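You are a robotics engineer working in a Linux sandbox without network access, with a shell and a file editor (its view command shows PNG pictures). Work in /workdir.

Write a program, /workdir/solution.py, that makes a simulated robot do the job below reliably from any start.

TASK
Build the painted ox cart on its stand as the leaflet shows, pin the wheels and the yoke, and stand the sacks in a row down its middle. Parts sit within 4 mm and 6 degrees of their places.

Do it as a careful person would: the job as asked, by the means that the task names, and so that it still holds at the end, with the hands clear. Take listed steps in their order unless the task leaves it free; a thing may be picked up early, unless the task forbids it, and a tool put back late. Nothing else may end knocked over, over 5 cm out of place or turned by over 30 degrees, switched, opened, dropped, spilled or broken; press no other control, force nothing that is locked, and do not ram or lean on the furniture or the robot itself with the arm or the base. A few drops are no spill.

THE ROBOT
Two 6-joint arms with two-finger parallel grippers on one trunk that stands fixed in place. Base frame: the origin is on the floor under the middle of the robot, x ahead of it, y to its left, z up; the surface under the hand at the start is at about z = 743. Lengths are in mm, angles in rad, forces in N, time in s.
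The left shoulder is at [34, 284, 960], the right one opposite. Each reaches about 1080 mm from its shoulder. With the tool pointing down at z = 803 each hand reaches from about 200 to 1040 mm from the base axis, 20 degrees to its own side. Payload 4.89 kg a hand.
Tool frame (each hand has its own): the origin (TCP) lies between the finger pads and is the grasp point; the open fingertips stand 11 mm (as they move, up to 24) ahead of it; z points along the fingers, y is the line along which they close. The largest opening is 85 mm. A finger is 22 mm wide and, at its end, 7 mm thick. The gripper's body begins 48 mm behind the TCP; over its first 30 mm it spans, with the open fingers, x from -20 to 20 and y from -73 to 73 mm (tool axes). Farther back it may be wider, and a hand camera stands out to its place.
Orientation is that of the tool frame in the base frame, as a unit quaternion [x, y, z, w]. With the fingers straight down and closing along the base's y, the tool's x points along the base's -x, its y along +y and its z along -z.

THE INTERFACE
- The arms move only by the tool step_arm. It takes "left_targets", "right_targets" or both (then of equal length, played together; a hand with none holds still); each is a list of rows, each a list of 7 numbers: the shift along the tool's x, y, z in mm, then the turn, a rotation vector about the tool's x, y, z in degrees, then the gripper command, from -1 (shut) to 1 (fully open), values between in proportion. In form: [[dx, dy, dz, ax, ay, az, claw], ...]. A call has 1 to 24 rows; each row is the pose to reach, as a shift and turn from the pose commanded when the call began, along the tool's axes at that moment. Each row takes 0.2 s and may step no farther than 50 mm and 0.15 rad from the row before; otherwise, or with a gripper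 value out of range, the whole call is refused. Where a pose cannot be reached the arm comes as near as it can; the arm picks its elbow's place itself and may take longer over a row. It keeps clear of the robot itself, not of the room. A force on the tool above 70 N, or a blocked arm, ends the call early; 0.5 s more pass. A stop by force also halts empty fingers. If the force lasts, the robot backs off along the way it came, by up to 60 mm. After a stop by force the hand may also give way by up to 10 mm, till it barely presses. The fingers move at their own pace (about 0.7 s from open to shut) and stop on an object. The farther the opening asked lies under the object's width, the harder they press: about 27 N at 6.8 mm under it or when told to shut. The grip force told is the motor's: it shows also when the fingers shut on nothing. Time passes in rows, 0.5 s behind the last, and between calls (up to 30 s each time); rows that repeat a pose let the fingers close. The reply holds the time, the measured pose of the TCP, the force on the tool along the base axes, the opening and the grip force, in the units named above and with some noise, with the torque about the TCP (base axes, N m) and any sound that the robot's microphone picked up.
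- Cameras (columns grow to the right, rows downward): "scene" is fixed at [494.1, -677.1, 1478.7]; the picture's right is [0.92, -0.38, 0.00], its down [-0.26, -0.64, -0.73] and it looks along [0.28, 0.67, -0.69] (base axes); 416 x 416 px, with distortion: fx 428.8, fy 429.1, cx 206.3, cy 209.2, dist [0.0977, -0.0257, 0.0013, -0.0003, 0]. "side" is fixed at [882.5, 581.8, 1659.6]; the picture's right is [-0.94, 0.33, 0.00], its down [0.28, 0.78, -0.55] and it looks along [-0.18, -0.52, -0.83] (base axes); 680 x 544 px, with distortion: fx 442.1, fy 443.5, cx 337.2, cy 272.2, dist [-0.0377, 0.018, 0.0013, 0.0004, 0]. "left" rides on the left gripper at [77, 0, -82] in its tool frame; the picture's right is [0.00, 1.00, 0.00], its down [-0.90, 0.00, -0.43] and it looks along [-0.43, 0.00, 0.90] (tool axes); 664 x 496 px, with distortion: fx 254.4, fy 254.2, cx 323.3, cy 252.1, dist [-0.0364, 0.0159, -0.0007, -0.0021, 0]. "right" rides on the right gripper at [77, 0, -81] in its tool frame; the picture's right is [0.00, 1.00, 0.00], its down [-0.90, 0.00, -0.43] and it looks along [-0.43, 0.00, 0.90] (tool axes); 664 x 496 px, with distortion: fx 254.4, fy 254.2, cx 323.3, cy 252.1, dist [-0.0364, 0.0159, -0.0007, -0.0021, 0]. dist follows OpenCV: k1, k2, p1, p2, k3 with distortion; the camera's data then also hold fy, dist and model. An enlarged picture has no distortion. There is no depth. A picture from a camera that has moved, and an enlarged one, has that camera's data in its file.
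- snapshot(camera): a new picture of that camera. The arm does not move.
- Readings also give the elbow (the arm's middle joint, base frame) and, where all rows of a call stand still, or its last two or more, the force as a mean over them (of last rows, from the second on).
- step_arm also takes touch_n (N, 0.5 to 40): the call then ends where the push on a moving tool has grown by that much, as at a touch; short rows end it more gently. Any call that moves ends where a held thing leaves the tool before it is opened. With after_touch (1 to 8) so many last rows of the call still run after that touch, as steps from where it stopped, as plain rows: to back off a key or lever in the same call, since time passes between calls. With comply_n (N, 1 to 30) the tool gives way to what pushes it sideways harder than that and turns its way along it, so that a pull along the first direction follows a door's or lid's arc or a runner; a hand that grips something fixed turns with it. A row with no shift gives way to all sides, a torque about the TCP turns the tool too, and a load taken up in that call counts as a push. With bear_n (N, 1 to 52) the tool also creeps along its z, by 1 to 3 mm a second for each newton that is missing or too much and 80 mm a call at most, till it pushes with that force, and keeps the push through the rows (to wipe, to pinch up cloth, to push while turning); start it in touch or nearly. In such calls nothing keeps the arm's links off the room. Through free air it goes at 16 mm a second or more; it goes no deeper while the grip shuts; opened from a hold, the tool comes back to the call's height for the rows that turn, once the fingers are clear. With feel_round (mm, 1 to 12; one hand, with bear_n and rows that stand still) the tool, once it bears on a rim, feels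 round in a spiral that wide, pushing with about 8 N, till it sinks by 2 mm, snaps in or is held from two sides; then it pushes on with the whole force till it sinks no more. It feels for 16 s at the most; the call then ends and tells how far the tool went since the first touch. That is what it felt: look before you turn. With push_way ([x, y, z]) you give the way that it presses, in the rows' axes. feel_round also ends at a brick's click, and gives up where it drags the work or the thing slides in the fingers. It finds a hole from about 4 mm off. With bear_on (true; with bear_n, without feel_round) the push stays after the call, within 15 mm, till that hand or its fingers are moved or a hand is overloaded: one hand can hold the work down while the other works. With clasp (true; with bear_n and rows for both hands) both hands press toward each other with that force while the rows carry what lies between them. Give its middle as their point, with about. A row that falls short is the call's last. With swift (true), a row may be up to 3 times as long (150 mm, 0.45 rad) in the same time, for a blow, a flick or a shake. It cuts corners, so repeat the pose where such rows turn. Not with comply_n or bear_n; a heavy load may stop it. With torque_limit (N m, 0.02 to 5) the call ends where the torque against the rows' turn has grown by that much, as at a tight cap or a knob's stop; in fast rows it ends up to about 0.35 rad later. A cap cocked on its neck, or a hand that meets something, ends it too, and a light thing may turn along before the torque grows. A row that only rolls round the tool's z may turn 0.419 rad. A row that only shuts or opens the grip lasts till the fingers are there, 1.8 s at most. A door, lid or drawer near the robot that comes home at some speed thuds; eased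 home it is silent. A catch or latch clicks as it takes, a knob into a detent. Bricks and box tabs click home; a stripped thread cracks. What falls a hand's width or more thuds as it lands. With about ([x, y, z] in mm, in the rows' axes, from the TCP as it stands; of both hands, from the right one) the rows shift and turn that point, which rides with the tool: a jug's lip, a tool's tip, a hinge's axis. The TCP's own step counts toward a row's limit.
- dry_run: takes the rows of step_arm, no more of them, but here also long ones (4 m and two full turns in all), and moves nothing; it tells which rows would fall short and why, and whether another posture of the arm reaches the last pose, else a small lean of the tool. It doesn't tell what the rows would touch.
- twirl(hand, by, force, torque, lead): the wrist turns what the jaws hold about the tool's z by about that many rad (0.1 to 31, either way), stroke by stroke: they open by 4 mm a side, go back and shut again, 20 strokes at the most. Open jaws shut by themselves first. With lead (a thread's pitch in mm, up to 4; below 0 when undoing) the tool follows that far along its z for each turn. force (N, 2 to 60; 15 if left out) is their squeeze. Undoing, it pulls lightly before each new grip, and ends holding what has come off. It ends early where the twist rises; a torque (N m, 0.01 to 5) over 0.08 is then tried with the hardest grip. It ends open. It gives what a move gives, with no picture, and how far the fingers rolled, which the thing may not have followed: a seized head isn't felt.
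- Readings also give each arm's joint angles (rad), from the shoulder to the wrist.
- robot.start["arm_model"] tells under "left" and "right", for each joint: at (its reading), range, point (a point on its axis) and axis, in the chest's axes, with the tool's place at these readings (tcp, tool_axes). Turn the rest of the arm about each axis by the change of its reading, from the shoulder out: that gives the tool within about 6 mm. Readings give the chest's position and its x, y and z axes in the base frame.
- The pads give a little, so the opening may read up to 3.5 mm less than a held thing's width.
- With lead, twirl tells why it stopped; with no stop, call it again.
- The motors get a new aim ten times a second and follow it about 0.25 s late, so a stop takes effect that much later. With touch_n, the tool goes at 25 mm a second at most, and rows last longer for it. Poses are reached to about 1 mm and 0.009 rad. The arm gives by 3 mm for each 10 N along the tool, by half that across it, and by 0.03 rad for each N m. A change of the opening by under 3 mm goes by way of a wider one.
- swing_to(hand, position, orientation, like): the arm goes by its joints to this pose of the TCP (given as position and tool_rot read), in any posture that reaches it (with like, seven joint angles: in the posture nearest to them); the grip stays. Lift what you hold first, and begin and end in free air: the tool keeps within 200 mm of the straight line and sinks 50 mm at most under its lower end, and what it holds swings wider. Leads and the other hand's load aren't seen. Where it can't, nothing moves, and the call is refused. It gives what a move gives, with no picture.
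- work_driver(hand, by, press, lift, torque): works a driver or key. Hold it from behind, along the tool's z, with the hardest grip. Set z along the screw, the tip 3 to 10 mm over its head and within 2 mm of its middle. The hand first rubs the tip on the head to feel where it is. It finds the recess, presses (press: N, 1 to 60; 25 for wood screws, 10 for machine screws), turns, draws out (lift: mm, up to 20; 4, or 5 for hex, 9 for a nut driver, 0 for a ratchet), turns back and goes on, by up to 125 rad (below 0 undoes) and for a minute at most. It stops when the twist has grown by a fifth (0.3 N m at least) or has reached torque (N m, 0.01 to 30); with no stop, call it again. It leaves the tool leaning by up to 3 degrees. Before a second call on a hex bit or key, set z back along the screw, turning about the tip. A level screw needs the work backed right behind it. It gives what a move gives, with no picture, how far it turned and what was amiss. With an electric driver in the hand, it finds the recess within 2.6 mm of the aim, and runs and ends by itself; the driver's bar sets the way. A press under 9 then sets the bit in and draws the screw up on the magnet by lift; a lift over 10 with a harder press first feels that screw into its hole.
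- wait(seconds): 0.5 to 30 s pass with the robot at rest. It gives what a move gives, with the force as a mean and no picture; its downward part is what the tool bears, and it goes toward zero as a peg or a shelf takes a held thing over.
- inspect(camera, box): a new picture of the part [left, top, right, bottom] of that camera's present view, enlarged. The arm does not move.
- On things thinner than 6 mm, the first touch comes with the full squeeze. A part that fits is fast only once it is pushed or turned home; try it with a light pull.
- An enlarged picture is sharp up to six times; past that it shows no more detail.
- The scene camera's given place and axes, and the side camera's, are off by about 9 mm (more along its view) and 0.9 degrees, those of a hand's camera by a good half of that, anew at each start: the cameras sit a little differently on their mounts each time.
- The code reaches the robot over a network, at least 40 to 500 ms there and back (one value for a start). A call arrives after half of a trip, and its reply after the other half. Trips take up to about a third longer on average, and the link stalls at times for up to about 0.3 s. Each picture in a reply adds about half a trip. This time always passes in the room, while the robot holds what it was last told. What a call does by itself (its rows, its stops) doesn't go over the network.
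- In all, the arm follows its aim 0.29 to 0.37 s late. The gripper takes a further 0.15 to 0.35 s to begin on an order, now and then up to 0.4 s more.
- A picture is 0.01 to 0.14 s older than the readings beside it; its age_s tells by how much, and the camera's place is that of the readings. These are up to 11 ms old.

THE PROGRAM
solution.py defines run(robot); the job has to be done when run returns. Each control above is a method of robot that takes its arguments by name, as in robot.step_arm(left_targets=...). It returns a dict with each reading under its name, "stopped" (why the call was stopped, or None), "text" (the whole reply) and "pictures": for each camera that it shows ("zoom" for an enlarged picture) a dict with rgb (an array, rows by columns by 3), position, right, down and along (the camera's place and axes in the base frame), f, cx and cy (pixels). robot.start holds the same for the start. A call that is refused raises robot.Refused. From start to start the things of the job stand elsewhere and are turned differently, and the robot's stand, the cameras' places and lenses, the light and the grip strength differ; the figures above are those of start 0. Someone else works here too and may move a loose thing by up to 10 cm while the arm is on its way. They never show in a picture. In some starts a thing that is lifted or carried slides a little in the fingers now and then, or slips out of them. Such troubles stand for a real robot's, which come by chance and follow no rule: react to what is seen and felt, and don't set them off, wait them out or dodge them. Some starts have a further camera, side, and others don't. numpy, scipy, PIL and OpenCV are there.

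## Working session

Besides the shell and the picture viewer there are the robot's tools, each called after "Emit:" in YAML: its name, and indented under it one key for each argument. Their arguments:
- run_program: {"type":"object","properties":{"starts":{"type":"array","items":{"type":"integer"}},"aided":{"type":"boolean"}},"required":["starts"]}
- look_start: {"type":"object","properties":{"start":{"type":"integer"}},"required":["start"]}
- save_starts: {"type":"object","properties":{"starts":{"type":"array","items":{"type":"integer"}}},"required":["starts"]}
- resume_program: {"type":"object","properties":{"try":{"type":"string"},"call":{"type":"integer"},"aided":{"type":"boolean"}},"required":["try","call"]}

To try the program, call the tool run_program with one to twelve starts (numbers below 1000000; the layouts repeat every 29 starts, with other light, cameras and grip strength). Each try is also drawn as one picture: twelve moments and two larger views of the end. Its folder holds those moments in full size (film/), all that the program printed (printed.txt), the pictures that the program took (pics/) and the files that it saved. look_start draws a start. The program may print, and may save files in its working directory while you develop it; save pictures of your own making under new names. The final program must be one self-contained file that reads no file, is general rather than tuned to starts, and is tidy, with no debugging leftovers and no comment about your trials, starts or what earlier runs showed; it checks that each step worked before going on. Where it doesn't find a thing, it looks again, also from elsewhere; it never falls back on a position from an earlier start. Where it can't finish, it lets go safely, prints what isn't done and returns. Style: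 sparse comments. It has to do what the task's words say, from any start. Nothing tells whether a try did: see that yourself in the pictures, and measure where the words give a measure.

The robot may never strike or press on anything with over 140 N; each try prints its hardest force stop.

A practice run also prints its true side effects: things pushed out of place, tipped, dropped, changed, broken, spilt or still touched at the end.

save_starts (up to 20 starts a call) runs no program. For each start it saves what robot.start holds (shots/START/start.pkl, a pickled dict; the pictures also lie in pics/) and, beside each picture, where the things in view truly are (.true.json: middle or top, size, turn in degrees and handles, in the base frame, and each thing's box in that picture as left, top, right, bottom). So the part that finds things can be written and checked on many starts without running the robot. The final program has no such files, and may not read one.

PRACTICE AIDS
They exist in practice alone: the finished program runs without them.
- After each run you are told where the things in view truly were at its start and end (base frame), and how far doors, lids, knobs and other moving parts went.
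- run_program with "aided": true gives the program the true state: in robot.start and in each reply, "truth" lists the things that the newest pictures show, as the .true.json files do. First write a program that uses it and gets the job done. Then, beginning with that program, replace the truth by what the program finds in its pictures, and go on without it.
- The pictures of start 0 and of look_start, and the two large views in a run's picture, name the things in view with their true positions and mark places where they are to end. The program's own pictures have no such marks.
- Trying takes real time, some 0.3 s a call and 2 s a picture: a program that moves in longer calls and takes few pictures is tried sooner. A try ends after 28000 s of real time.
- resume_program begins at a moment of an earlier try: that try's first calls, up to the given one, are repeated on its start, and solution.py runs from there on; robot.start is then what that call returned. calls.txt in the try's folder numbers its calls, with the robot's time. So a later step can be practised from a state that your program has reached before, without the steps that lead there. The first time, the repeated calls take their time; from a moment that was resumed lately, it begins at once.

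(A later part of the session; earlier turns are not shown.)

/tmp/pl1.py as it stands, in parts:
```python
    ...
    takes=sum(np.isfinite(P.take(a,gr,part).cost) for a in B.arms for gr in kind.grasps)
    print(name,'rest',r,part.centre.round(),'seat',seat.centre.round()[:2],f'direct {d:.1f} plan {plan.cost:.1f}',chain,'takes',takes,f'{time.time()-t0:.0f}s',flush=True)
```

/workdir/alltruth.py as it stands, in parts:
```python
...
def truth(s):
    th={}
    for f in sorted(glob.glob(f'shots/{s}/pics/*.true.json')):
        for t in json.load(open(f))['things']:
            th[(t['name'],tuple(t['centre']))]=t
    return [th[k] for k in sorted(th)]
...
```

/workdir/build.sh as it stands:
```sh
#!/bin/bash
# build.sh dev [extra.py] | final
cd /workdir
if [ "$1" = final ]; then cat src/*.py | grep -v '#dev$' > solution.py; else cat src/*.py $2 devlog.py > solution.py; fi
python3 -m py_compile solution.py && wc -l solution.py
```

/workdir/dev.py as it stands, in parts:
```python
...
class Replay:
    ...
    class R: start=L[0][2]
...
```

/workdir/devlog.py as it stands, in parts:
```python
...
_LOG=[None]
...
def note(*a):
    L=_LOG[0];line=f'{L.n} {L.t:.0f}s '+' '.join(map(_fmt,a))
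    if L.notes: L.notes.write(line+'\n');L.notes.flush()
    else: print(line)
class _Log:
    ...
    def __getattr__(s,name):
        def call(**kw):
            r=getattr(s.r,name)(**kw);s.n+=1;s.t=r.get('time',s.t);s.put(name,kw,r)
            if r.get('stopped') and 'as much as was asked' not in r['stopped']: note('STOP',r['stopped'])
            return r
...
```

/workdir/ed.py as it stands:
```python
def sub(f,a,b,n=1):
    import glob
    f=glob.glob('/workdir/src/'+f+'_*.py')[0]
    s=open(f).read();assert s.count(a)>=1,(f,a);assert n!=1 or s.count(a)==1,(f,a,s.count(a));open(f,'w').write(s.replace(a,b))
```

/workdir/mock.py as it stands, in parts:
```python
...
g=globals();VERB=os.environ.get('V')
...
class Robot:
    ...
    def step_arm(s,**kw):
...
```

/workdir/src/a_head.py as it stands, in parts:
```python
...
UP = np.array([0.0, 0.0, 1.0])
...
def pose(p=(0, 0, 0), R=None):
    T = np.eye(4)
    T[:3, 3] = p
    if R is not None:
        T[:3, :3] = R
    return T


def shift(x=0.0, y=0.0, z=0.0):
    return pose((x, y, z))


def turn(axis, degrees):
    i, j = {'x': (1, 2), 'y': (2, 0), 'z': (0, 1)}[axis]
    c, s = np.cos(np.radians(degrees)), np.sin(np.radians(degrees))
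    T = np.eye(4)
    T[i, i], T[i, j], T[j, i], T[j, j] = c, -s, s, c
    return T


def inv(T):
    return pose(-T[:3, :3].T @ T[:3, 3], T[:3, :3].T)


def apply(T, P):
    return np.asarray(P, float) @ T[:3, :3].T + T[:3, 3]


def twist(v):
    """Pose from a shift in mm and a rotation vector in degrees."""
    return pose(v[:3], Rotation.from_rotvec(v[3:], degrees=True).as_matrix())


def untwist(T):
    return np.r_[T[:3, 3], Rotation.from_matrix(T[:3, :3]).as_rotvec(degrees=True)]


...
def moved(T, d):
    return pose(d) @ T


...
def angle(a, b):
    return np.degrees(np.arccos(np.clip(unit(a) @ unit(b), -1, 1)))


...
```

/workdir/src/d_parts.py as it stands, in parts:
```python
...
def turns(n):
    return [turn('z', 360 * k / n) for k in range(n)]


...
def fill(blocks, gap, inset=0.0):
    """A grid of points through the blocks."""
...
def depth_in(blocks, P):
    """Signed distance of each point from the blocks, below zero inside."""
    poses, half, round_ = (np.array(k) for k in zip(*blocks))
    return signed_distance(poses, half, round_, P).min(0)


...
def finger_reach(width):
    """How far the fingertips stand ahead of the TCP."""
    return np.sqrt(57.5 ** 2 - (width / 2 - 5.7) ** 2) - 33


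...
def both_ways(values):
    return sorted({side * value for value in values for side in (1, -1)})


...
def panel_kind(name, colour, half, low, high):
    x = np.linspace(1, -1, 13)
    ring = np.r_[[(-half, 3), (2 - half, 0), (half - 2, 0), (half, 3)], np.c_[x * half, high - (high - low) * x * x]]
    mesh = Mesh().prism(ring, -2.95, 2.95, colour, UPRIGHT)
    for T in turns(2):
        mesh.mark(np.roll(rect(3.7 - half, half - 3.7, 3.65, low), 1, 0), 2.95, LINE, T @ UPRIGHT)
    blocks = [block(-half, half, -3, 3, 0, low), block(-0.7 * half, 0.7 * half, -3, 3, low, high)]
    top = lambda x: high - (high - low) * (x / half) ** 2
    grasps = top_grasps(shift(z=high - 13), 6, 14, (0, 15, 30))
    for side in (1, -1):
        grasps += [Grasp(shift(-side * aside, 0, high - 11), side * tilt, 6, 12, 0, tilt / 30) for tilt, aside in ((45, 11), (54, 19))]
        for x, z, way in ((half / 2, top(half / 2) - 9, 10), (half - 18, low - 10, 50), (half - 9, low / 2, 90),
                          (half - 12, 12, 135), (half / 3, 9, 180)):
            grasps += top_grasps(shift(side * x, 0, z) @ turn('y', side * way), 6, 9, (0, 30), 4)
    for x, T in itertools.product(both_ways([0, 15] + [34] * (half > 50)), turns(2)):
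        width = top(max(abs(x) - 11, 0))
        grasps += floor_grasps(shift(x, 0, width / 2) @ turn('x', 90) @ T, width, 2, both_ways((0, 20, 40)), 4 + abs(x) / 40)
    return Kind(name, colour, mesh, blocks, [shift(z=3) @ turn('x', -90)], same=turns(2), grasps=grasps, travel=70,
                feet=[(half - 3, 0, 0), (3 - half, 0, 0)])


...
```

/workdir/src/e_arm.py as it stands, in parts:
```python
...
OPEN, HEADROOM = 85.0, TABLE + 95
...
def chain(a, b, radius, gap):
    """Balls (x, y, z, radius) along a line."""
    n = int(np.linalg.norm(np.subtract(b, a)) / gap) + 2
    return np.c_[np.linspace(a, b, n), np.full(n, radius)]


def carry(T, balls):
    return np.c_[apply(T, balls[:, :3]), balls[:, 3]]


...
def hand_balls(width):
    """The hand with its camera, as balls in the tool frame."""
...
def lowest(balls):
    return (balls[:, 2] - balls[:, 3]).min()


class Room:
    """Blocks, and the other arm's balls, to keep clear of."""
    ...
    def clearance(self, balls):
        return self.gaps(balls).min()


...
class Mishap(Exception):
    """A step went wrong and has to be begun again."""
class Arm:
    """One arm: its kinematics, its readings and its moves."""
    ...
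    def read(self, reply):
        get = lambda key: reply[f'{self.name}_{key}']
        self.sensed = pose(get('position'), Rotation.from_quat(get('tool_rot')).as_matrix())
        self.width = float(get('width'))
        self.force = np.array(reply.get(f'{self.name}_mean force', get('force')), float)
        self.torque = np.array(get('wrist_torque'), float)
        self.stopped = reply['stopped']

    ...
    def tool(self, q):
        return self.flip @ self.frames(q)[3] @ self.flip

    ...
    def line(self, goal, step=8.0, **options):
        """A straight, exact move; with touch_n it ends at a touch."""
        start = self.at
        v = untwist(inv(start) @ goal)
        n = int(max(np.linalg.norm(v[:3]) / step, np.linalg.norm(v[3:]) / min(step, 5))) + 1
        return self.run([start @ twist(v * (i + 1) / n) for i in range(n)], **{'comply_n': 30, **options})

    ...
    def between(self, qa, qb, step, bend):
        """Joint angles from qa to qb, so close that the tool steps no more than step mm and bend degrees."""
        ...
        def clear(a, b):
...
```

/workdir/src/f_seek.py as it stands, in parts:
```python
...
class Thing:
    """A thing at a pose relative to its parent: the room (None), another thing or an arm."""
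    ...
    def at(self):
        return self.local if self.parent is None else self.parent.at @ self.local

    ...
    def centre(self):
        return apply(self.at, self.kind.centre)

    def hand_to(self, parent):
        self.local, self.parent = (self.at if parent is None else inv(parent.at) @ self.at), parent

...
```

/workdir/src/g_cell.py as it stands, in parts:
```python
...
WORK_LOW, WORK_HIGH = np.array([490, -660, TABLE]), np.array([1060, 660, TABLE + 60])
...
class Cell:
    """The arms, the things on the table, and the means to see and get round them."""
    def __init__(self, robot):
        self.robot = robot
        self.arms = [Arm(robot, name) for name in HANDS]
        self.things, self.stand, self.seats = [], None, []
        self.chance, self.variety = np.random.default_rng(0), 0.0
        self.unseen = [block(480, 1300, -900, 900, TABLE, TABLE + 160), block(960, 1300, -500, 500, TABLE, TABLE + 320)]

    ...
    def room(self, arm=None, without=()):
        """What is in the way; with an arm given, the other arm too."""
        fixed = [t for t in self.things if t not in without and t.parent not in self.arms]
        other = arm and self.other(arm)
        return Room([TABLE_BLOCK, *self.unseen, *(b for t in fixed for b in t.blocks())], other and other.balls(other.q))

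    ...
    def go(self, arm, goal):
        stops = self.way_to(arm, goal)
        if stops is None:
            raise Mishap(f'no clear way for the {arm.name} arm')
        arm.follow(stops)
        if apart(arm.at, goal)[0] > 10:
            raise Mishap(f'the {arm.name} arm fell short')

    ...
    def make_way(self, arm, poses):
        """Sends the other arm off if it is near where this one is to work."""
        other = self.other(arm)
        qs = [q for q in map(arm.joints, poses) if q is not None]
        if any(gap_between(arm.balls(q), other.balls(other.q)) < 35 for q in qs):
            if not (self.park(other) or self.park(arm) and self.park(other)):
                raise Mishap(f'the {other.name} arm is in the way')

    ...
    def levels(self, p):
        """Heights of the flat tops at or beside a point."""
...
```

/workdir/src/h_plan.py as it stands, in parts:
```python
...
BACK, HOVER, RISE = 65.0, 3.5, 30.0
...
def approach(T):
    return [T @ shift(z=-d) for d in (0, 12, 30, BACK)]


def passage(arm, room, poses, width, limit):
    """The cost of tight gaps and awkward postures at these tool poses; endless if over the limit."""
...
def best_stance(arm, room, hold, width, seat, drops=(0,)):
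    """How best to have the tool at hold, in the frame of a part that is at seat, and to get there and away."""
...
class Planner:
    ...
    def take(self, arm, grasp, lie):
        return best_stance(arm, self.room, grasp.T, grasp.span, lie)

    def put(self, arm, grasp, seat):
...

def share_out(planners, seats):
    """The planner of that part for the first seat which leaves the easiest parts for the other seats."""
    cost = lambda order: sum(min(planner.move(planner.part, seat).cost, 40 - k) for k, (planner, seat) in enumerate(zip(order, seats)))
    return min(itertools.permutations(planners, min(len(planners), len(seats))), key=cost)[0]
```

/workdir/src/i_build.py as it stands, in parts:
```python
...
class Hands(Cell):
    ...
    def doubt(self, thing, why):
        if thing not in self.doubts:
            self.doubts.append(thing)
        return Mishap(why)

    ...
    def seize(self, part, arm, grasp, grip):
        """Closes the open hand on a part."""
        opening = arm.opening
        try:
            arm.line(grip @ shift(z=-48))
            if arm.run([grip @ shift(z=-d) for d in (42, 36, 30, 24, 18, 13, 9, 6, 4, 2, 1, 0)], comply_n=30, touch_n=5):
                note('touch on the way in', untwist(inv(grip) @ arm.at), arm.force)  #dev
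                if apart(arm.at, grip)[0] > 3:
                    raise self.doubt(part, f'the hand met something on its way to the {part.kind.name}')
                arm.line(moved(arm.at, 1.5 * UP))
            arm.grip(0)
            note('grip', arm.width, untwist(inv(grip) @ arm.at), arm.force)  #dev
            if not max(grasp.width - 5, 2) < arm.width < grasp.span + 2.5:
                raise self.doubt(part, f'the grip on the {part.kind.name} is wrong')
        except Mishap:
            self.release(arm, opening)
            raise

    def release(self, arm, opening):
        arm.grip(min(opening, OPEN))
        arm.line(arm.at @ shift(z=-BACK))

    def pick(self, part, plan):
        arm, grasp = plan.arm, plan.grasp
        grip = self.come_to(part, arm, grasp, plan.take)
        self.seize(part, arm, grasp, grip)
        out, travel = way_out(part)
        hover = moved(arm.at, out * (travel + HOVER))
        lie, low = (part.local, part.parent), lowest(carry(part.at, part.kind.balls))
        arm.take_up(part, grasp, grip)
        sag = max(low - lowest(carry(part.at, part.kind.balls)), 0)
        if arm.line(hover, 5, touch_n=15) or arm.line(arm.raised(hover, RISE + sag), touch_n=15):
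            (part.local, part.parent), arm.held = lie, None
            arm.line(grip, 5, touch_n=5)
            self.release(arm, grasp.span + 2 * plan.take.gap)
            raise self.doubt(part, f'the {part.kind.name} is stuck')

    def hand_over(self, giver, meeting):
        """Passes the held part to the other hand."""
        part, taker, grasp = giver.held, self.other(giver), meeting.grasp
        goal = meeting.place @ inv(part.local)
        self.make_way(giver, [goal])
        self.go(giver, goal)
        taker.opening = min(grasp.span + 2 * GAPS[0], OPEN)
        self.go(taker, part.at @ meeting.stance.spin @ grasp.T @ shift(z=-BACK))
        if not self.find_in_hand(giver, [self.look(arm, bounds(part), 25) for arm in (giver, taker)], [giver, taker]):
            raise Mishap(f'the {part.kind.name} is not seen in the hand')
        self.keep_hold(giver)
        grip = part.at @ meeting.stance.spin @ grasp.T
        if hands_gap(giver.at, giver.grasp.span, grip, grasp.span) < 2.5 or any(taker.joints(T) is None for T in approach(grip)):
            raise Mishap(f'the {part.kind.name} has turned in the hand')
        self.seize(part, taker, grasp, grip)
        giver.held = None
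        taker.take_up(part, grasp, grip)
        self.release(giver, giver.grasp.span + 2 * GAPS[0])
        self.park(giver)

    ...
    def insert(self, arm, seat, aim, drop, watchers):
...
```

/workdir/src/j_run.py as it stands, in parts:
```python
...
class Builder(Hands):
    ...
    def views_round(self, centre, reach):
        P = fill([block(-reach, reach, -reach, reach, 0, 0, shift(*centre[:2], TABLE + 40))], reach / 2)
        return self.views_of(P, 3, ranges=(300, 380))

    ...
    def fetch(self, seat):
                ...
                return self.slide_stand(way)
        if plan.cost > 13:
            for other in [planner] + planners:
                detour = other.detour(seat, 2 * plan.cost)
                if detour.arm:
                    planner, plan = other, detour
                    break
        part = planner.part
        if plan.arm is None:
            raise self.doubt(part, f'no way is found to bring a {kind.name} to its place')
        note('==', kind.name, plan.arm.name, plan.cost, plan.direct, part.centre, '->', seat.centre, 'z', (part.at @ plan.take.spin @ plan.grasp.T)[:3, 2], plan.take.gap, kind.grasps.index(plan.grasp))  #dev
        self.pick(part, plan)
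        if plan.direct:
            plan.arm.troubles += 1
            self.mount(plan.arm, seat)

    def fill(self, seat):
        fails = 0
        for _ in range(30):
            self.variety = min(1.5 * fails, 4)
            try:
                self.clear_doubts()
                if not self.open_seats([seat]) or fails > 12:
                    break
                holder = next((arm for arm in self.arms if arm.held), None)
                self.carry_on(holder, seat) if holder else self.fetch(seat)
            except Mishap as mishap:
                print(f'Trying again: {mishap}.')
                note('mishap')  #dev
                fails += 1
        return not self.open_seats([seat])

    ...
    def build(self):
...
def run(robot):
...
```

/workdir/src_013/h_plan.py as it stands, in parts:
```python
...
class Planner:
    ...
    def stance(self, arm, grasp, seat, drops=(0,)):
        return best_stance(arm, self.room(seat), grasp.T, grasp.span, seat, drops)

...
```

```bash
cd /workdir && ./py - <<'E'
from ed import sub
sub('d',"both_ways([0, 15] + [34] * (half > 50))","both_ways((0, 15, 28))")
sub('h',"""        return best_stance(arm, self.room, grasp.T, grasp.span, lie)
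""","""        stance = best_stance(arm, self.room, grasp.T, grasp.span, lie)
        return stance._replace(cost=stance.cost + 4 * self.cell.missed[lie.kind, arm, grasp])
""")
sub('h',"""

def share_out(""","""
    def touches(self):
        \"\"\"Poses (cost, arm, pose) in which the shut fingertips rest on top of the part.\"\"\"
        blocks, tips = self.part.blocks(), hand_balls(0)
        P = self.cell.chance.permutation(fill(blocks, 8, 5))[:14]
        for _ in range(60):
            P = P + 1.5 * UP * (depth_in(blocks, P) < 0)[:, None]
        options = []
        for p, (tilt, azimuths), roll in itertools.product(P, ((0, 1), (30, 8), (55, 8)), turns(4)):
            for yaw, arm in itertools.product(turns(azimuths), self.cell.arms):
                T = pose(p) @ yaw @ turn('y', 180 - tilt) @ roll @ shift(z=-finger_reach(0))
                T = moved(T, (p[2] - lowest(carry(T, tips))) * UP)
                cost = passage(arm, self.room, [T] + approach(moved(T, 8 * UP))[2:], 0, 1.0)
                if np.isfinite(cost) and Room(blocks).clearance(carry(moved(T, 8 * UP), tips)) > 2:
                    options.append((cost + tilt / 60 + np.linalg.norm(p - self.part.centre) / 40, arm, T))
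        return sorted(options, key=by_cost)

    def dragging(self):
        \"\"\"The arm, its pose and the way to draw the part into the open, or None.\"\"\"
        skin = carry(self.part.at, np.insert(fill(self.kind.blocks, 9, 2.5), 3, 0, axis=1))
        tight, ways = min(self.room.clearance(skin), 1) - 0.5, []
        for yaw, far in itertools.product(turns(12), (25, 50, 85)):
            way = far * yaw[:3, 0]
            end = self.part.centre + way
            if end[0] > WORK_LOW[0] + 50 and all(self.room.clearance(carry(pose(k * way), skin)) > tight for k in (0.2, 0.4, 0.7, 1)):
                free = self.room.clearance(chain(end + 70 * UP, end + 170 * UP, 50, 20))
                ways.append((0.1 * far + 0.3 * max(np.hypot(*end[:2]) - 820, 0) - free + 3 * self.cell.variety * self.cell.chance.random(), way))
        for (_, way), (_, arm, T) in itertools.product(sorted(ways, key=by_cost)[:12], self.touches()[:60]):
            poses = [moved(T, k * way) for k in (0.3, 0.6, 1)] + approach(moved(T, way + 8 * UP))[2:]
            if np.isfinite(passage(arm, self.room, poses, 0, 1.5)):
                return arm, T, way
        return None


def share_out(""")
sub('g',"        self.chance, self.variety = np.random.default_rng(0), 0.0\n","        self.chance, self.variety, self.missed = np.random.default_rng(0), 0.0, collections.Counter()\n")
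sub('i',"""        except Mishap:
            self.release(arm, opening)
            raise
""","""        except Mishap:
            self.missed[part.kind, arm, grasp] += 1
            self.release(arm, opening)
            raise
""")
sub('i',"""            (part.local, part.parent), arm.held = lie, None
""","""            (part.local, part.parent), arm.held = lie, None
            self.missed[part.kind, arm, grasp] += 1
""")
sub('i',"""    def hand_over(self, giver, meeting):""",'''    def drag(self, part, arm, touch, way):
        """Draws a part along its support, with the shut fingertips pressed on it."""
        above = moved(touch, 8 * UP)
        self.make_way(arm, [touch, moved(touch, way), above @ shift(z=-BACK)])
        arm.opening = 0
        self.go(arm, above @ shift(z=-BACK))
        self.doubts.append(part)
        try:
            if not arm.line(above, 5, touch_n=4):
                arm.line(moved(touch, -6 * UP), 1.5, touch_n=2)
                start = arm.at
                arm.line(moved(start, way), 4, comply_n=None, bear_n=4, push_way=[float(k) for k in -start[2, :3]])
                note('drag', way, (arm.at - start)[:3, 3], arm.force)  #dev
                part.hand_to(None)
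                part.local = moved(part.local, way)
        finally:
            arm.line(moved(arm.at, (above - arm.at)[2, 3] * UP))
            self.release(arm, 0)

    def hand_over(self, giver, meeting):''')
sub('e',"""        return self.run([start @ twist(v * (i + 1) / n) for i in range(n)], **{'comply_n': 30, **options})""",
"""        return self.run([start @ twist(v * (i + 1) / n) for i in range(n)], **options)""")
sub('e',"""        \"\"\"A straight, exact move; with touch_n it ends at a touch.\"\"\"
        start = self.at
""","""        \"\"\"A straight, exact move; with touch_n it ends at a touch.\"\"\"
        if 'bear_n' not in options:
            options.setdefault('comply_n', 30)
        start = self.at
""")
sub('i',"4, comply_n=None, bear_n=4","4, bear_n=4")
sub('j',"""        if plan.arm is None:
            raise self.doubt(part, f'no way is found to bring a {kind.name} to its place')
""","""        if plan.arm is None or sum(self.missed.values()) > 2 and part.parent is None:
            self.missed.clear()
            dragging = planner.dragging()
            if dragging is None:
                raise self.doubt(part, f'no way is found to bring a {kind.name} to its place')
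            return self.drag(part, *dragging)
""")
sub('j',"""        fails = 0
        for _ in range(30):""","""        fails = 0
        self.missed.clear()
        for _ in range(30):""")
s=open('/tmp/pl1.py').read()
s=s.replace("    print(name,'rest'","    if plan.arm is None:\n        dr=P.dragging();chain=f'drag {dr and (dr[0].name,dr[1][:3,2].round(1),dr[2].round())}'\n    print(name,'rest'")
open('/tmp/pl1.py','w').write(s)
E
sed -i 's/self.cell.missed\[lie.kind, arm, grasp\]/self.cell.missed[arm, grasp]/; s/self.missed\[part.kind, arm, grasp\]/self.missed[arm, grasp]/' src/h_plan.py src/i_build.py
(timeout 500 ./py /tmp/pl1.py 0 stake,gate,side 8 > /tmp/m1.txt 2>&1 & timeout 500 ./py /tmp/pl1.py 1 pin,gate 8 > /tmp/m2.txt 2>&1; wait); cat /tmp/m1.txt /tmp/m2.txt | grep -E "drag|gate|Error|line"
```

```text
stake rest 4 [896.  85. 792.] seat [773. -29.] direct inf plan inf drag ('left', array([-0. , -0.5, -0.9]), array([43., 74.,  0.])) takes 0 1s
gate rest 0 [580.  66. 746.] seat [780.  18.] direct inf plan 27.6 HM takes 72 18s
gate rest 0 [579.  99. 746.] seat [919.  -1.] direct inf plan 25.6 HM takes 48 17s
gate rest 0 [595. 374. 746.] seat [919.  -1.] direct inf plan 25.7 HM takes 44 9s
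gate rest 0 [821.  92. 760.] seat [919.  -1.] direct inf plan inf drag ('left', array([ 0.4, -0.4, -0.9]), array([-12.,  22.,   0.])) takes 0 1s
gate rest 0 [546. 211. 746.] seat [780.  18.] direct inf plan 27.5 HM takes 85 18s
gate rest 0 [568. 268. 746.] seat [919.  -1.] direct inf plan 37.9 HHM takes 74 73s
gate rest 0 [672. -51. 760.] seat [919.  -1.] direct inf plan 25.2 HM takes 40 13s
gate rest 0 [ 638. -210.  746.] seat [919.  -1.] direct inf plan 25.7 HM takes 25 18s
side rest 0 [ 912. -100.  760.] seat [843. -39.] direct inf plan inf drag ('right', array([ 0. ,  0.5, -0.9]), array([ -0., -50.,   0.])) takes 0 1s
pin rest 1 [ 911. -285.  784.] seat [805. 106.] direct inf plan inf drag ('right', array([ 0.,  0., -1.]), array([-74.,  42.,   0.])) takes 0 1s
pin rest 0 [667. -28. 763.] seat [625.  10.] direct inf plan inf drag ('left', array([ 0.8,  0. , -0.6]), array([ -0., -85.,   0.])) takes 0 3s
pin rest 1 [ 771. -192.  784.] seat [805. 106.] direct inf plan inf drag ('right', array([ 0.,  0., -1.]), array([-12.,  22.,   0.])) takes 0 2s
gate rest 0 [882. -27. 760.] seat [735.  10.] direct inf plan inf drag ('right', array([ 0. ,  0.5, -0.9]), array([-25., -43.,   0.])) takes 0 1s
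gate rest 0 [855. 376. 778.] seat [735.  10.] direct inf plan inf drag ('left', array([ 0.,  0., -1.]), array([-74.,  42.,   0.])) takes 0 1s
gate rest 0 [890. -67. 760.] seat [735.  10.] direct inf plan inf drag ('right', array([ 0.4,  0.4, -0.9]), array([ -0., -50.,   0.])) takes 0 1s
gate rest 0 [624. 260. 746.] seat [875.  10.] direct inf plan 23.0 HM takes 69 15s
gate rest 0 [609. -98. 760.] seat [875.  10.] direct inf plan 22.2 HM takes 64 18s
gate rest 0 [610. -88. 760.] seat [735.  10.] direct inf plan 18.7 HM takes 66 13s
gate rest 0 [622. 397. 746.] seat [875.  10.] direct inf plan 24.1 HM takes 64 10s
gate rest 0 [ 564. -194.  746.] seat [735.  10.] direct inf plan 20.1 HM takes 88 17s
```

```bash
cd /workdir && cat > drops.py <<'E'
# ---- dev harness: lets parts fall on purpose, to test the recovery
_H={'rng':None,'due':False,'done':[]}
_SHARE={'stake':.4,'gate':.6,'side':.5,'wheel':.6,'pin':.5,'yoke':.8,'sack':.5}
_fill=Builder.fill
def _f(self,seat):
    if _H['rng'] is None: _H['rng']=np.random.default_rng(int(abs(self.robot.start['left_position'][0])*10))
    if seat in _H['done']: return True
    _H['done'].append(seat);_H['due']=_H['rng'].random()<_SHARE[seat.kind.name]
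    if not _fill(self,seat): note('FAILED SEAT',seat.kind.name)
    return True
Builder.fill=_f
_follow=Arm.follow
def _fo(self,stops):
    if not(self.held and _H['due']): return _follow(self,stops)
    _H['due']=False
    qs=[q for a,b in zip(stops,stops[1:]) for q in self.between(a,b,24,6.5)];k=int(_H['rng'].uniform(0,1)*len(qs))+1
    poses=[self.tool(q) for q in (qs+qs[-1:]*4)[:k+3]]
    if len(poses)>12: self.run(poses[:-12]);poses=poses[-12:]
    o=self.at;claw=min(2*(self.width+22)/OPEN-1,1)
    rows=[[*map(float,untwist(inv(o)@T)),claw if i>=len(poses)-4 else -1] for i,T in enumerate(poses)]
    self.read(self.robot.step_arm(**{self.name+'_targets':rows}));note('DROP',self.held.kind.name,k,len(qs),self.held.centre)
    raise Mishap('dropped on purpose')
Arm.follow=_fo
E
cat >> devlog.py <<'E'
_search=Cell.search
_NAMES={'stake':'stake','gate':'gate','side':'cart side','wheel':'wheel','pin':'pin','yoke':'yoke','sack':'sack'}
def _s(self,kind,views,low,high,count=1,least=.55,guess=None):
    L=_LOG[0];r=_search(self,kind,views,low,high,count,least,guess)
    if L.notes and L.n>60:
        tr=[t for t in L.truth.values() if _NAMES[kind.name] in t['name']]
        D=dict(kind=kind.name,low=low,high=high,count=count,least=least,guess=guess and guess.at,found=[t.at for t in r],truth=tr,seats=[(s.kind.name,s.local) for s in self.seats],
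          things=[(t.kind.name,t.at,t.parent in self.arms) for t in self.things],
          views=[dict(rgb=cv2.imencode('.png',v.rgb.astype(np.uint8))[1],f=v.f,centre=v.centre,size=v.size,pose=v.pose,white=v.camera.white,blockers=[(m.__dict__,T) for m,T in v.blockers],arm=[a.name for a in self.arms if a.camera is v.camera][0]) for v in views])
        _pk.dump(D,open(f'search_{L.n:04d}.pkl','wb'))
        for t in r[:1]:
            if tr:
                c=apply(t.at,kind.mesh.middle);b=min(tr,key=lambda u:np.linalg.norm(u['centre']-c));note('  truth',b['centre'],b['yaw'],b['tilt'],'off',c-b['centre'],'tilt',angle(t.at[:3,2],UP))
    return r
Cell.search=_s
E
./py - <<'E'
s=open('/workdir/devlog.py').read()
s=s.replace("s.k=0;","s.k=0;s.truth={};")
s=s.replace("            if r.get('stopped') and","""            if r.get('pictures') and r.get('truth'):
                new=r['truth']['things'] if isinstance(r['truth'],dict) else r['truth'];s.truth={k:t for k,t in s.truth.items() if k[0]>s.n-16};s.truth.update({(s.n,i):t for i,t in enumerate(new)})
            if r.get('stopped') and""")
open('/workdir/devlog.py','w').write(s)
E
cat > /tmp/mockd.py <<'E'
from mock import *
import mock
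exec(open('drops.py').read(),mock.g)
rng=np.random.default_rng(1)
def look_for(self,kind,centre):
    self.views_round(centre,200);blocks=[b for t in self.things for b in t.blocks()]
    while True:
        r=rng.integers(len(kind.rests));p=centre*(1,1,0)+np.r_[rng.normal(size=2)*60,0];lv=sorted(self.levels(p+[0,0,800]));p[2]=lv[rng.integers(len(lv))]
        T=turn('z',rng.uniform(0,360))@kind.rests[r];part=Thing(kind,moved(T,p-apply(T,kind.mesh.middle)*(1,1,0)))
        if p[0]>520 and depth_in(blocks,apply(part.at,fill(kind.blocks,5,.5))).min()>0: print('   landed',kind.name,r,part.centre.round());return part
Builder.look_for=look_for
_st=Robot.step_arm
def st(s,**kw):
    h='left' if 'left_targets' in kw else 'right'
    if kw[h+'_targets'][-1][6]>-1: s.w[h]=0
    s.w.setdefault(h,0)
    return _st(s,**kw)
Robot.step_arm=st
for N in map(int,sys.argv[1:]):
    mock.N=N;mock.g['_H'].update(rng=None,done=[]);R=Robot(N);t0=time.time();print(N,end=' ');run(R);print(f'   robot {R.t:.0f}s calls {R.calls} pics {R.pics} picks {R.n} cpu {time.time()-t0:.0f}s',flush=True)
E
(timeout 570 ./py /tmp/mockd.py 0 > /tmp/m1.txt 2>&1 & timeout 570 ./py /tmp/mockd.py 12 > /tmp/m2.txt 2>&1; wait); cat /tmp/m1.txt /tmp/m2.txt | grep -v "on purpose" | cut -c1-150
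```

```text
(no output)
```

```bash
cd /workdir && (timeout 200 ./py -u /tmp/mockd.py 0 > /tmp/m1.txt 2>&1 & timeout 200 ./py -u /tmp/mockd.py 12 > /tmp/m2.txt 2>&1; wait); for f in /tmp/m1.txt /tmp/m2.txt; do head -40 $f | cut -c1-150; done
```

```text
0 Trying again: the grip on the stake is wrong.
Trying again: the grip on the stake is wrong.
Trying again: the grip on the stake is wrong.
Trying again: the grip on the stake is wrong.
Trying again: the grip on the stake is wrong.
Trying again: the grip on the stake is wrong.
Trying again: the grip on the stake is wrong.
Trying again: the grip on the stake is wrong.
Trying again: the grip on the stake is wrong.
Trying again: the grip on the stake is wrong.
Trying again: the grip on the stake is wrong.
Trying again: the grip on the stake is wrong.
Trying again: the grip on the stake is wrong.
Trying again: the grip on the stake is wrong.
Trying again: the grip on the stake is wrong.
Trying again: the grip on the stake is wrong.
Trying again: the grip on the stake is wrong.
Trying again: the grip on the stake is wrong.
Trying again: the grip on the stake is wrong.
Trying again: the grip on the stake is wrong.
Trying again: the grip on the stake is wrong.
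Trying again: the grip on the stake is wrong.
Trying again: the grip on the stake is wrong.
Trying again: the grip on the stake is wrong.
Trying again: the grip on the stake is wrong.
Trying again: the grip on the stake is wrong.
Trying again: the grip on the stake is wrong.
Trying again: the grip on the stake is wrong.
Trying again: the grip on the stake is wrong.
Trying again: the grip on the stake is wrong.
Trying again: the grip on the stake is wrong.
Trying again: the grip on the stake is wrong.
Trying again: the grip on the stake is wrong.
Trying again: the grip on the stake is wrong.
Trying again: the grip on the stake is wrong.
Trying again: the grip on the stake is wrong.
Trying again: the grip on the stake is wrong.
Trying again: the grip on the stake is wrong.
Trying again: the grip on the stake is wrong.
Trying again: the grip on the stake is wrong.
12 Trying again: the grip on the stake is wrong.
Trying again: the grip on the stake is wrong.
Trying again: the grip on the stake is wrong.
Trying again: the grip on the stake is wrong.
Trying again: the grip on the stake is wrong.
Trying again: the grip on the stake is wrong.
Trying again: the grip on the stake is wrong.
Trying again: the grip on the stake is wrong.
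Trying again: the grip on the stake is wrong.
Trying again: the grip on the stake is wrong.
Trying again: the grip on the stake is wrong.
Trying again: the grip on the stake is wrong.
Trying again: the grip on the stake is wrong.
Trying again: the grip on the stake is wrong.
Trying again: the grip on the stake is wrong.
Trying again: the grip on the stake is wrong.
Trying again: the grip on the stake is wrong.
Trying again: the grip on the stake is wrong.
Trying again: the grip on the stake is wrong.
Trying again: the grip on the stake is wrong.
Trying again: the grip on the stake is wrong.
Trying again: the grip on the stake is wrong.
Trying again: the grip on the stake is wrong.
Trying again: the grip on the stake is wrong.
Trying again: the grip on the stake is wrong.
Trying again: the grip on the stake is wrong.
Trying again: the grip on the stake is wrong.
Trying again: the grip on the stake is wrong.
Trying again: the grip on the stake is wrong.
Trying again: the grip on the stake is wrong.
Trying again: the grip on the stake is wrong.
Trying again: the grip on the stake is wrong.
Trying again: the grip on the stake is wrong.
Trying again: the grip on the stake is wrong.
Trying again: the grip on the stake is wrong.
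Trying again: the grip on the stake is wrong.
Trying again: the grip on the stake is wrong.
Trying again: the grip on the stake is wrong.
Trying again: the grip on the stake is wrong.
Trying again: the grip on the stake is wrong.
```

```bash
cd /workdir && sed -i "s/    if kw\[h+'_targets'\]\[-1\]\[6\]>-1: s.w\[h\]=0/    if kw[h+'_targets'][-1][6]>-1 and B0().arms[h=='right'].held: s.w[h]=0/; s/^rng=np.random.default_rng(1)/rng=np.random.default_rng(1);B0=lambda:mock.B/" /tmp/mockd.py && (timeout 450 ./py -u /tmp/mockd.py 0 > /tmp/m1.txt 2>&1 & timeout 450 ./py -u /tmp/mockd.py 12 > /tmp/m2.txt 2>&1; wait); for f in /tmp/m1.txt /tmp/m2.txt; do grep -v purpose $f | head -50  | cut -c1-150; done
```

```text
   landed stake 2 [956.  77. 767.]
   landed stake 1 [ 906. -143.  753.]
    onward right 1 13.4 None [574.   63.1 864.9]
    onward left 1 0.7 [786.8  65.6 898. ] None
    onward left 1 12.7 None [574.  133.2 878.7]
   landed stake 1 [599. 114. 753.]
    onward left 1 11.5 [640.1 546.1 753. ] None
   landed side 0 [839. -69. 760.]
    onward right 1 15.1 None [542.1 512.4 882.9]
    onward left 1 1.6 [842.8 -39.2 887.8] None
   landed wheel 0 [843. 198. 780.]
   landed pin 0 [719.  87. 763.]
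    onward right 1 12.8 [ 564.8 -270.8  749. ] None
   landed yoke 0 [768. 279. 789.]
   landed pin 0 [709. -69. 763.]
    onward left 1 14.9 [574.  13. 749.] None
The cart is built, pinned and loaded.
   robot 1759s calls 531 pics 198 picks 30 cpu 171s
   landed stake 2 [ 760. -123.  767.]
   landed stake 3 [669. 132. 785.]
    onward right 1 11.5 [ 657.9 -553.9  753. ] None
   landed gate 0 [ 712. -174.  760.]
    onward right 1 14.7 None [ 602.9 -440.4  871.6]
   landed gate 0 [ 678. -390.  746.]
    onward right 1 13.5 None [ 608.3 -444.5  877. ]
    onward left 1 1.4 [568.7 -77.9 891. ] None
   landed side 0 [697.  -6. 760.]
    onward left 1 13.4 None [ 560.3 -418.8  879.8]
   landed side 0 [ 806. -255.  778.]
    onward right 1 13.2 None [ 560.8 -461.2  879.4]
    onward left 1 1.0 [ 633.3 -133.   887.8] None
   landed pin 0 [ 618. -186.  763.]
    onward right 1 13.3 [ 593.2 -489.2  749. ] None
   landed yoke 0 [ 830. -138.  771.]
   landed pin 1 [ 834. -174.  752.]
   landed sack 0 [803. 191. 804.]
Not done: yoke pin
   robot 2784s calls 849 pics 272 picks 30 cpu 248s
```

```bash
cd /workdir && ./build.sh dev drops.py
```

```text
2427 solution.py
```

Emit:
run_program:
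  starts: [2,3,20,21]
  aided: true

```text
start 2: the program ran to its end; ended at 4473 s after 1748 calls; force stops 0; side effects: none; picture: runs/014_start2/film.png
truly, at the start (base frame, mm): cart stand middle [768.0, 1.0, 803.0], turned -88.0 degrees; painted wheel middle [842.0, 349.0, 816.0], turned 19.0 degrees; brass pin middle [576.0, 101.0, 749.0], turned 40.0 degrees; cart side middle [873.0, 251.0, 791.0], turned 18.0 degrees; cart gate middle [766.0, 263.0, 794.0], turned -72.0 degrees; painted wheel middle [857.0, -325.0, 816.0], turned 177.0 degrees; brass pin middle [550.0, -233.0, 749.0], turned 142.0 degrees; cart side middle [860.0, -223.0, 791.0], turned -2.0 degrees; cart gate middle [760.0, -263.0, 794.0], turned -92.0 degrees; grooved stake middle [693.0, 318.0, 801.0], turned -72.0 degrees; grooved stake middle [740.0, 175.0, 801.0], turned -72.0 degrees; grooved stake middle [712.0, -186.0, 801.0], turned 88.0 degrees; grooved stake middle [705.0, -336.0, 801.0], turned 88.0 degrees; ox yoke middle [606.0, 304.0, 756.0], turned -108.0 degrees; brass pin middle [527.0, 21.0, 749.0], turned 27.0 degrees; little coffee sack middle [597.0, -173.0, 784.0], turned -104.0 degrees
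truly, at the end (base frame, mm): cart stand middle [768.0, 1.0, 803.0], turned -88.0 degrees; painted wheel middle [821.0, 78.0, 828.0], turned 2.0 degrees; brass pin middle [643.0, -3.0, 848.0], turned 97.0 degrees; cart side middle [825.0, -45.0, 893.0], turned 2.0 degrees; cart gate middle [893.0, 5.0, 896.0], turned 91.0 degrees; painted wheel middle [825.0, -73.0, 827.0], turned -179.0 degrees; brass pin middle [821.0, 98.0, 829.0], turned -13.0 degrees; cart side middle [822.0, 51.0, 893.0], turned 2.0 degrees; cart gate middle [753.0, 0.0, 896.0], turned -88.0 degrees; grooved stake middle [892.0, 53.0, 889.0], turned -179.0 degrees; grooved stake middle [754.0, -47.0, 889.0], turned 2.0 degrees; grooved stake middle [895.0, -43.0, 889.0], turned 91.0 degrees; grooved stake middle [752.0, 49.0, 889.0], turned -88.0 degrees; ox yoke middle [643.0, -3.0, 848.0], turned 92.0 degrees; brass pin middle [826.0, -93.0, 829.0], turned 165.0 degrees; little coffee sack middle [865.0, 3.0, 904.0], turned -62.0 degrees
Trying again: dropped on purpose.
Trying again: dropped on purpose.
Trying again: dropped on purpose.
Trying again: the side is not where it was.
Trying again: dropped on purpose.
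Trying again: dropped on purpose.
Trying again: dropped on purpose.
Trying again: dropped on purpose.
Trying again: dropped on purpose.
Trying again: the yoke cannot be put there as it is held.
Trying again: the pin is not where it was.
Trying again: dropped on purpose.
Trying again: dropped on purpose.
Trying again: the sack is not where it was.
Trying again: the sack is not where it was.
Trying again: dropped on purpose.
Trying again: the sack is not where it was.
Trying again: dropped on purpose.
Trying again: no sack is found.
Trying again: no sack is found.
Trying again: no sack is found.
Not done: sack

start 3: the program ran to its end; ended at 3617 s after 1414 calls; force stops 0; side effects: none; picture: runs/014_start3/film.png
truly, at the start (base frame, mm): cart stand middle [785.0, -46.0, 803.0], turned -92.0 degrees; painted wheel middle [831.0, 277.0, 816.0], turned 0.0 degrees; brass pin middle [821.0, 102.0, 749.0], turned 93.0 degrees; cart side middle [829.0, 175.0, 791.0], turned 0.0 degrees; cart gate middle [731.0, 221.0, 794.0], turned -90.0 degrees; painted wheel middle [858.0, -370.0, 816.0], turned 174.0 degrees; brass pin middle [710.0, -321.0, 770.0], turned -95.0 degrees; cart side middle [866.0, -268.0, 791.0], turned -5.0 degrees; cart gate middle [764.0, -304.0, 794.0], turned -95.0 degrees; grooved stake middle [680.0, 296.0, 801.0], turned -90.0 degrees; grooved stake middle [679.0, 146.0, 801.0], turned -90.0 degrees; grooved stake middle [719.0, -225.0, 801.0], turned 85.0 degrees; grooved stake middle [706.0, -374.0, 801.0], turned 85.0 degrees; ox yoke middle [591.0, 126.0, 756.0], turned 82.0 degrees; brass pin middle [923.0, 179.0, 749.0], turned 177.0 degrees; little coffee sack middle [587.0, -47.0, 784.0], turned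 72.0 degrees
truly, at the end (base frame, mm): cart stand middle [790.0, -49.0, 803.0], turned -92.0 degrees; painted wheel middle [847.0, 25.0, 827.0], turned -1.0 degrees; brass pin middle [665.0, -45.0, 848.0], turned -15.0 degrees; cart side middle [845.0, -3.0, 893.0], turned -1.0 degrees; cart gate middle [912.0, -39.0, 762.0], turned 143.0 degrees; painted wheel middle [843.0, -125.0, 828.0], turned 178.0 degrees; brass pin middle [842.0, -147.0, 829.0], turned 162.0 degrees; cart side middle [802.0, -319.0, 778.0], turned -168.0 degrees; cart gate middle [914.0, -52.0, 896.0], turned 89.0 degrees; grooved stake middle [776.0, -1.0, 889.0], turned -92.0 degrees; grooved stake middle [916.0, -4.0, 889.0], turned 178.0 degrees; grooved stake middle [774.0, -96.0, 889.0], turned -2.0 degrees; grooved stake middle [913.0, -100.0, 889.0], turned 88.0 degrees; ox yoke middle [665.0, -45.0, 848.0], turned 89.0 degrees; brass pin middle [847.0, 46.0, 829.0], turned 16.0 degrees; little coffee sack middle [887.0, -51.0, 904.0], turned 44.0 degrees
Trying again: dropped on purpose.
Trying again: dropped on purpose.
Trying again: the gate cannot be put there as it is held.
Trying again: no way is found to bring a gate to its place.
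Trying again: no way is found to bring a gate to its place.
Trying again: no way is found to bring a gate to its place.
Trying again: no way is found to bring a gate to its place.
Trying again: no way is found to bring a gate to its place.
Trying again: no way is found to bring a gate to its place.
Trying again: no way is found to bring a gate to its place.
Trying again: no way is found to bring a gate to its place.
Trying again: no way is found to bring a gate to its place.
Trying again: no way is found to bring a gate to its place.
Trying again: no way is found to bring a gate to its place.
Trying again: no way is found to bring a gate to its place.
Trying again: no way is found to bring a gate to its place.
Trying again: the side is not where it was.
Trying again: dropped on purpose.
Trying again: the side is not seen in the hand.
Trying again: the side is not seen in the hand.
Trying again: the side is not seen in the hand.
Trying again: the side is not seen in the hand.
Trying again: the side is not seen in the hand.
Trying again: the side is not seen in the hand.
Trying again: the side is not seen in the hand.
Trying again: dropped on purpose.
Trying again: dropped on purpose.
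Trying again: the wheel is not where it was.
Trying again: the wheel is not where it was.
Trying again: left arm: stopped in row 12 (left hand): the arm was blocked (forearm on something outside); the commanded pose is now the measured one.
Trying again: the wheel is not where it was.
Trying again: the wheel is not where it was.
Trying again: the wheel is not where it was.
Trying again: dropped on purpose.
Trying again: dropped on purpose.
Not done: gate, side

start 20: the program ran to its end; ended at 6146 s after 2125 calls; force stops 0; side effects: none; picture: runs/014_start20/film.png
truly, at the start (base frame, mm): cart stand middle [776.0, 4.0, 803.0], turned 88.0 degrees; painted wheel middle [891.0, 320.0, 816.0], turned -2.0 degrees; brass pin middle [656.0, 193.0, 749.0], turned -5.0 degrees; cart side middle [885.0, 218.0, 791.0], turned -3.0 degrees; cart gate middle [789.0, 268.0, 794.0], turned -93.0 degrees; painted wheel middle [866.0, -325.0, 816.0], turned -167.0 degrees; brass pin middle [711.0, -325.0, 770.0], turned -77.0 degrees; cart side middle [841.0, -225.0, 791.0], turned 13.0 degrees; cart gate middle [756.0, -292.0, 794.0], turned -77.0 degrees; grooved stake middle [741.0, 345.0, 801.0], turned -93.0 degrees; grooved stake middle [734.0, 195.0, 801.0], turned -93.0 degrees; grooved stake middle [688.0, -231.0, 801.0], turned 103.0 degrees; grooved stake middle [723.0, -377.0, 801.0], turned 103.0 degrees; ox yoke middle [816.0, 459.0, 756.0], turned -158.0 degrees; brass pin middle [901.0, 150.0, 749.0], turned 91.0 degrees; little coffee sack middle [579.0, -29.0, 784.0], turned -27.0 degrees
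truly, at the end (base frame, mm): cart stand middle [767.0, 4.0, 803.0], turned 86.0 degrees; painted wheel middle [706.0, -68.0, 827.0], turned 175.0 degrees; brass pin middle [705.0, -88.0, 829.0], turned -163.0 degrees; cart side middle [716.0, 56.0, 893.0], turned -4.0 degrees; cart gate middle [781.0, 3.0, 896.0], turned 86.0 degrees; painted wheel middle [717.0, 83.0, 827.0], turned -5.0 degrees; brass pin middle [892.0, -4.0, 848.0], turned -79.0 degrees; cart side middle [709.0, -40.0, 893.0], turned -4.0 degrees; cart gate middle [642.0, 12.0, 896.0], turned -94.0 degrees; grooved stake middle [645.0, 61.0, 890.0], turned -94.0 degrees; grooved stake middle [785.0, 51.0, 889.0], turned 176.0 degrees; grooved stake middle [778.0, -45.0, 889.0], turned 87.0 degrees; grooved stake middle [639.0, -35.0, 889.0], turned -4.0 degrees; ox yoke middle [891.0, -5.0, 848.0], turned 86.0 degrees; brass pin middle [718.0, 103.0, 829.0], turned 16.0 degrees; little coffee sack middle [754.0, 4.0, 904.0], turned 1.0 degrees
Trying again: dropped on purpose.
Trying again: dropped on purpose.
Trying again: dropped on purpose.
Trying again: the gate is not where it was.
Trying again: dropped on purpose.
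Trying again: dropped on purpose.
Trying again: the wheel is not where it was.
Trying again: no clear way for the right arm.
Trying again: no wheel is found.
Trying again: no wheel is found.
Trying again: no wheel is found.
Trying again: no wheel is found.
Trying again: no wheel is found.
Trying again: no wheel is found.
Trying again: no wheel is found.
Trying again: the wheel is not where it was.
Trying again: no clear way for the left arm.
Trying again: no clear way for the left arm.
Trying again: dropped on purpose.
Trying again: dropped on purpose.
Trying again: dropped on purpose.
Trying again: no pin is found.
Trying again: the stand is not where it was.
Trying again: dropped on purpose.
Trying again: the sack is not where it was.
Trying again: no way is found to bring a sack to its place.
Trying again: no way is found to bring a sack to its place.
Trying again: no way is found to bring a sack to its place.
Trying again: no way is found to bring a sack to its place.
Trying again: no way is found to bring a sack to its place.
Trying again: no way is found to bring a sack to its place.
Trying again: no way is found to bring a sack to its place.
Trying again: no way is found to bring a sack to its place.
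Trying again: no way is found to bring a sack to its place.
Trying again: no way is found to bring a sack to its place.
Trying again: no way is found to bring a sack to its place.
Trying again: no way is found to bring a sack to its place.
Not done: sack

start 21: the program ran to its end; ended at 12123 s after 5457 calls; force stops 0; side effects: none; picture: runs/014_start21/film.png
truly, at the start (base frame, mm): cart stand middle [777.0, 1.0, 803.0], turned -94.0 degrees; painted wheel middle [882.0, 353.0, 816.0], turned 12.0 degrees; brass pin middle [614.0, 325.0, 749.0], turned 12.0 degrees; cart side middle [900.0, 252.0, 791.0], turned 11.0 degrees; cart gate middle [795.0, 277.0, 794.0], turned -79.0 degrees; painted wheel middle [865.0, -308.0, 816.0], turned 179.0 degrees; brass pin middle [714.0, -272.0, 770.0], turned -90.0 degrees; cart side middle [864.0, -206.0, 791.0], turned 0.0 degrees; cart gate middle [766.0, -250.0, 794.0], turned -90.0 degrees; grooved stake middle [730.0, 341.0, 801.0], turned -79.0 degrees; grooved stake middle [759.0, 193.0, 801.0], turned -79.0 degrees; grooved stake middle [714.0, -175.0, 801.0], turned 90.0 degrees; grooved stake middle [713.0, -325.0, 801.0], turned 90.0 degrees; ox yoke middle [608.0, 213.0, 756.0], turned 143.0 degrees; brass pin middle [899.0, 196.0, 770.0], turned -140.0 degrees; little coffee sack middle [562.0, -71.0, 784.0], turned 133.0 degrees
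truly, at the end (base frame, mm): cart stand middle [777.0, 1.0, 803.0], turned -94.0 degrees; painted wheel middle [837.0, 72.0, 827.0], turned -3.0 degrees; brass pin middle [839.0, 93.0, 829.0], turned -14.0 degrees; cart side middle [833.0, -4.0, 866.0], turned 3.0 degrees; cart gate middle [761.0, 1.0, 896.0], turned -94.0 degrees; painted wheel middle [827.0, -78.0, 827.0], turned 176.0 degrees; brass pin middle [671.0, -38.0, 765.0], turned -161.0 degrees; cart side middle [835.0, 45.0, 893.0], turned -4.0 degrees; cart gate middle [902.0, -7.0, 896.0], turned -94.0 degrees; grooved stake middle [759.0, -46.0, 889.0], turned -4.0 degrees; grooved stake middle [898.0, -55.0, 889.0], turned 85.0 degrees; grooved stake middle [765.0, 50.0, 889.0], turned -95.0 degrees; grooved stake middle [905.0, 40.0, 889.0], turned 179.0 degrees; ox yoke middle [652.0, 9.0, 848.0], turned 86.0 degrees; brass pin middle [652.0, 9.0, 848.0], turned 8.0 degrees; little coffee sack middle [595.0, -420.0, 784.0], turned 119.0 degrees
 again: the pin is not where it was.
Trying again: dropped on purpose.
Trying again: dropped on purpose.
Trying again: no way is found to bring a pin to its place.
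Trying again: no way is found to bring a pin to its place.
Trying again: no way is found to bring a pin to its place.
Trying again: no way is found to bring a pin to its place.
Trying again: no way is found to bring a pin to its place.
Trying again: no way is found to bring a pin to its place.
Trying again: no way is found to bring a pin to its place.
Trying again: no way is found to bring a pin to its place.
Trying again: no way is found to bring a pin to its place.
Trying again: no way is found to bring a pin to its place.
Trying again: no way is found to bring a pin to its place.
Trying again: no way is found to bring a pin to its place.
Trying again: dropped on purpose.
Trying again: dropped on purpose.
Trying again: no way is found to bring a pin to its place.
Trying again: dropped on purpose.
Trying again: the sack does not go in.
Trying again: the sack does not go in.
Trying again: the sack does not go in.
Trying again: the sack does not go in.
Trying again: the sack does not go in.
Trying again: the sack does not go in.
Trying again: the sack does not go in.
Trying again: the sack does not go in.
Trying again: the sack does not go in.
Trying again: the sack does not go in.
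Trying again: the sack does not go in.
Trying again: the sack does not go in.
Trying again: the sack does not go in.
Trying again: the sack does not go in.
Trying again: the sack does not go in.
Trying again: the sack does not go in.
Trying again: the sack does not go in.
Trying again: the sack does not go in.
Trying again: the sack does not go in.
Trying again: the sack does not go in.
Trying again: the sack does not go in.
Trying again: the sack does not go in.
Trying again: the sack does not go in.
Trying again: the sack does not go in.
Trying again: the sack does not go in.
Trying again: the sack does not go in.
Trying again: the sack does not go in.
Trying again: the sack does not go in.
Trying again: the sack does not go in.
Trying again: the sack does not go in.
Trying again: the sack does not go in.
Trying again: the sack does not go in.
Trying again: the sack does not go in.
Trying again: the sack does not go in.
Trying again: the sack does not go in.
Trying again: the sack does not go in.
Trying again: the sack does not go in.
Trying again: the sack does not go in.
Not done: side, wheel pin, sack, sack, sack
```

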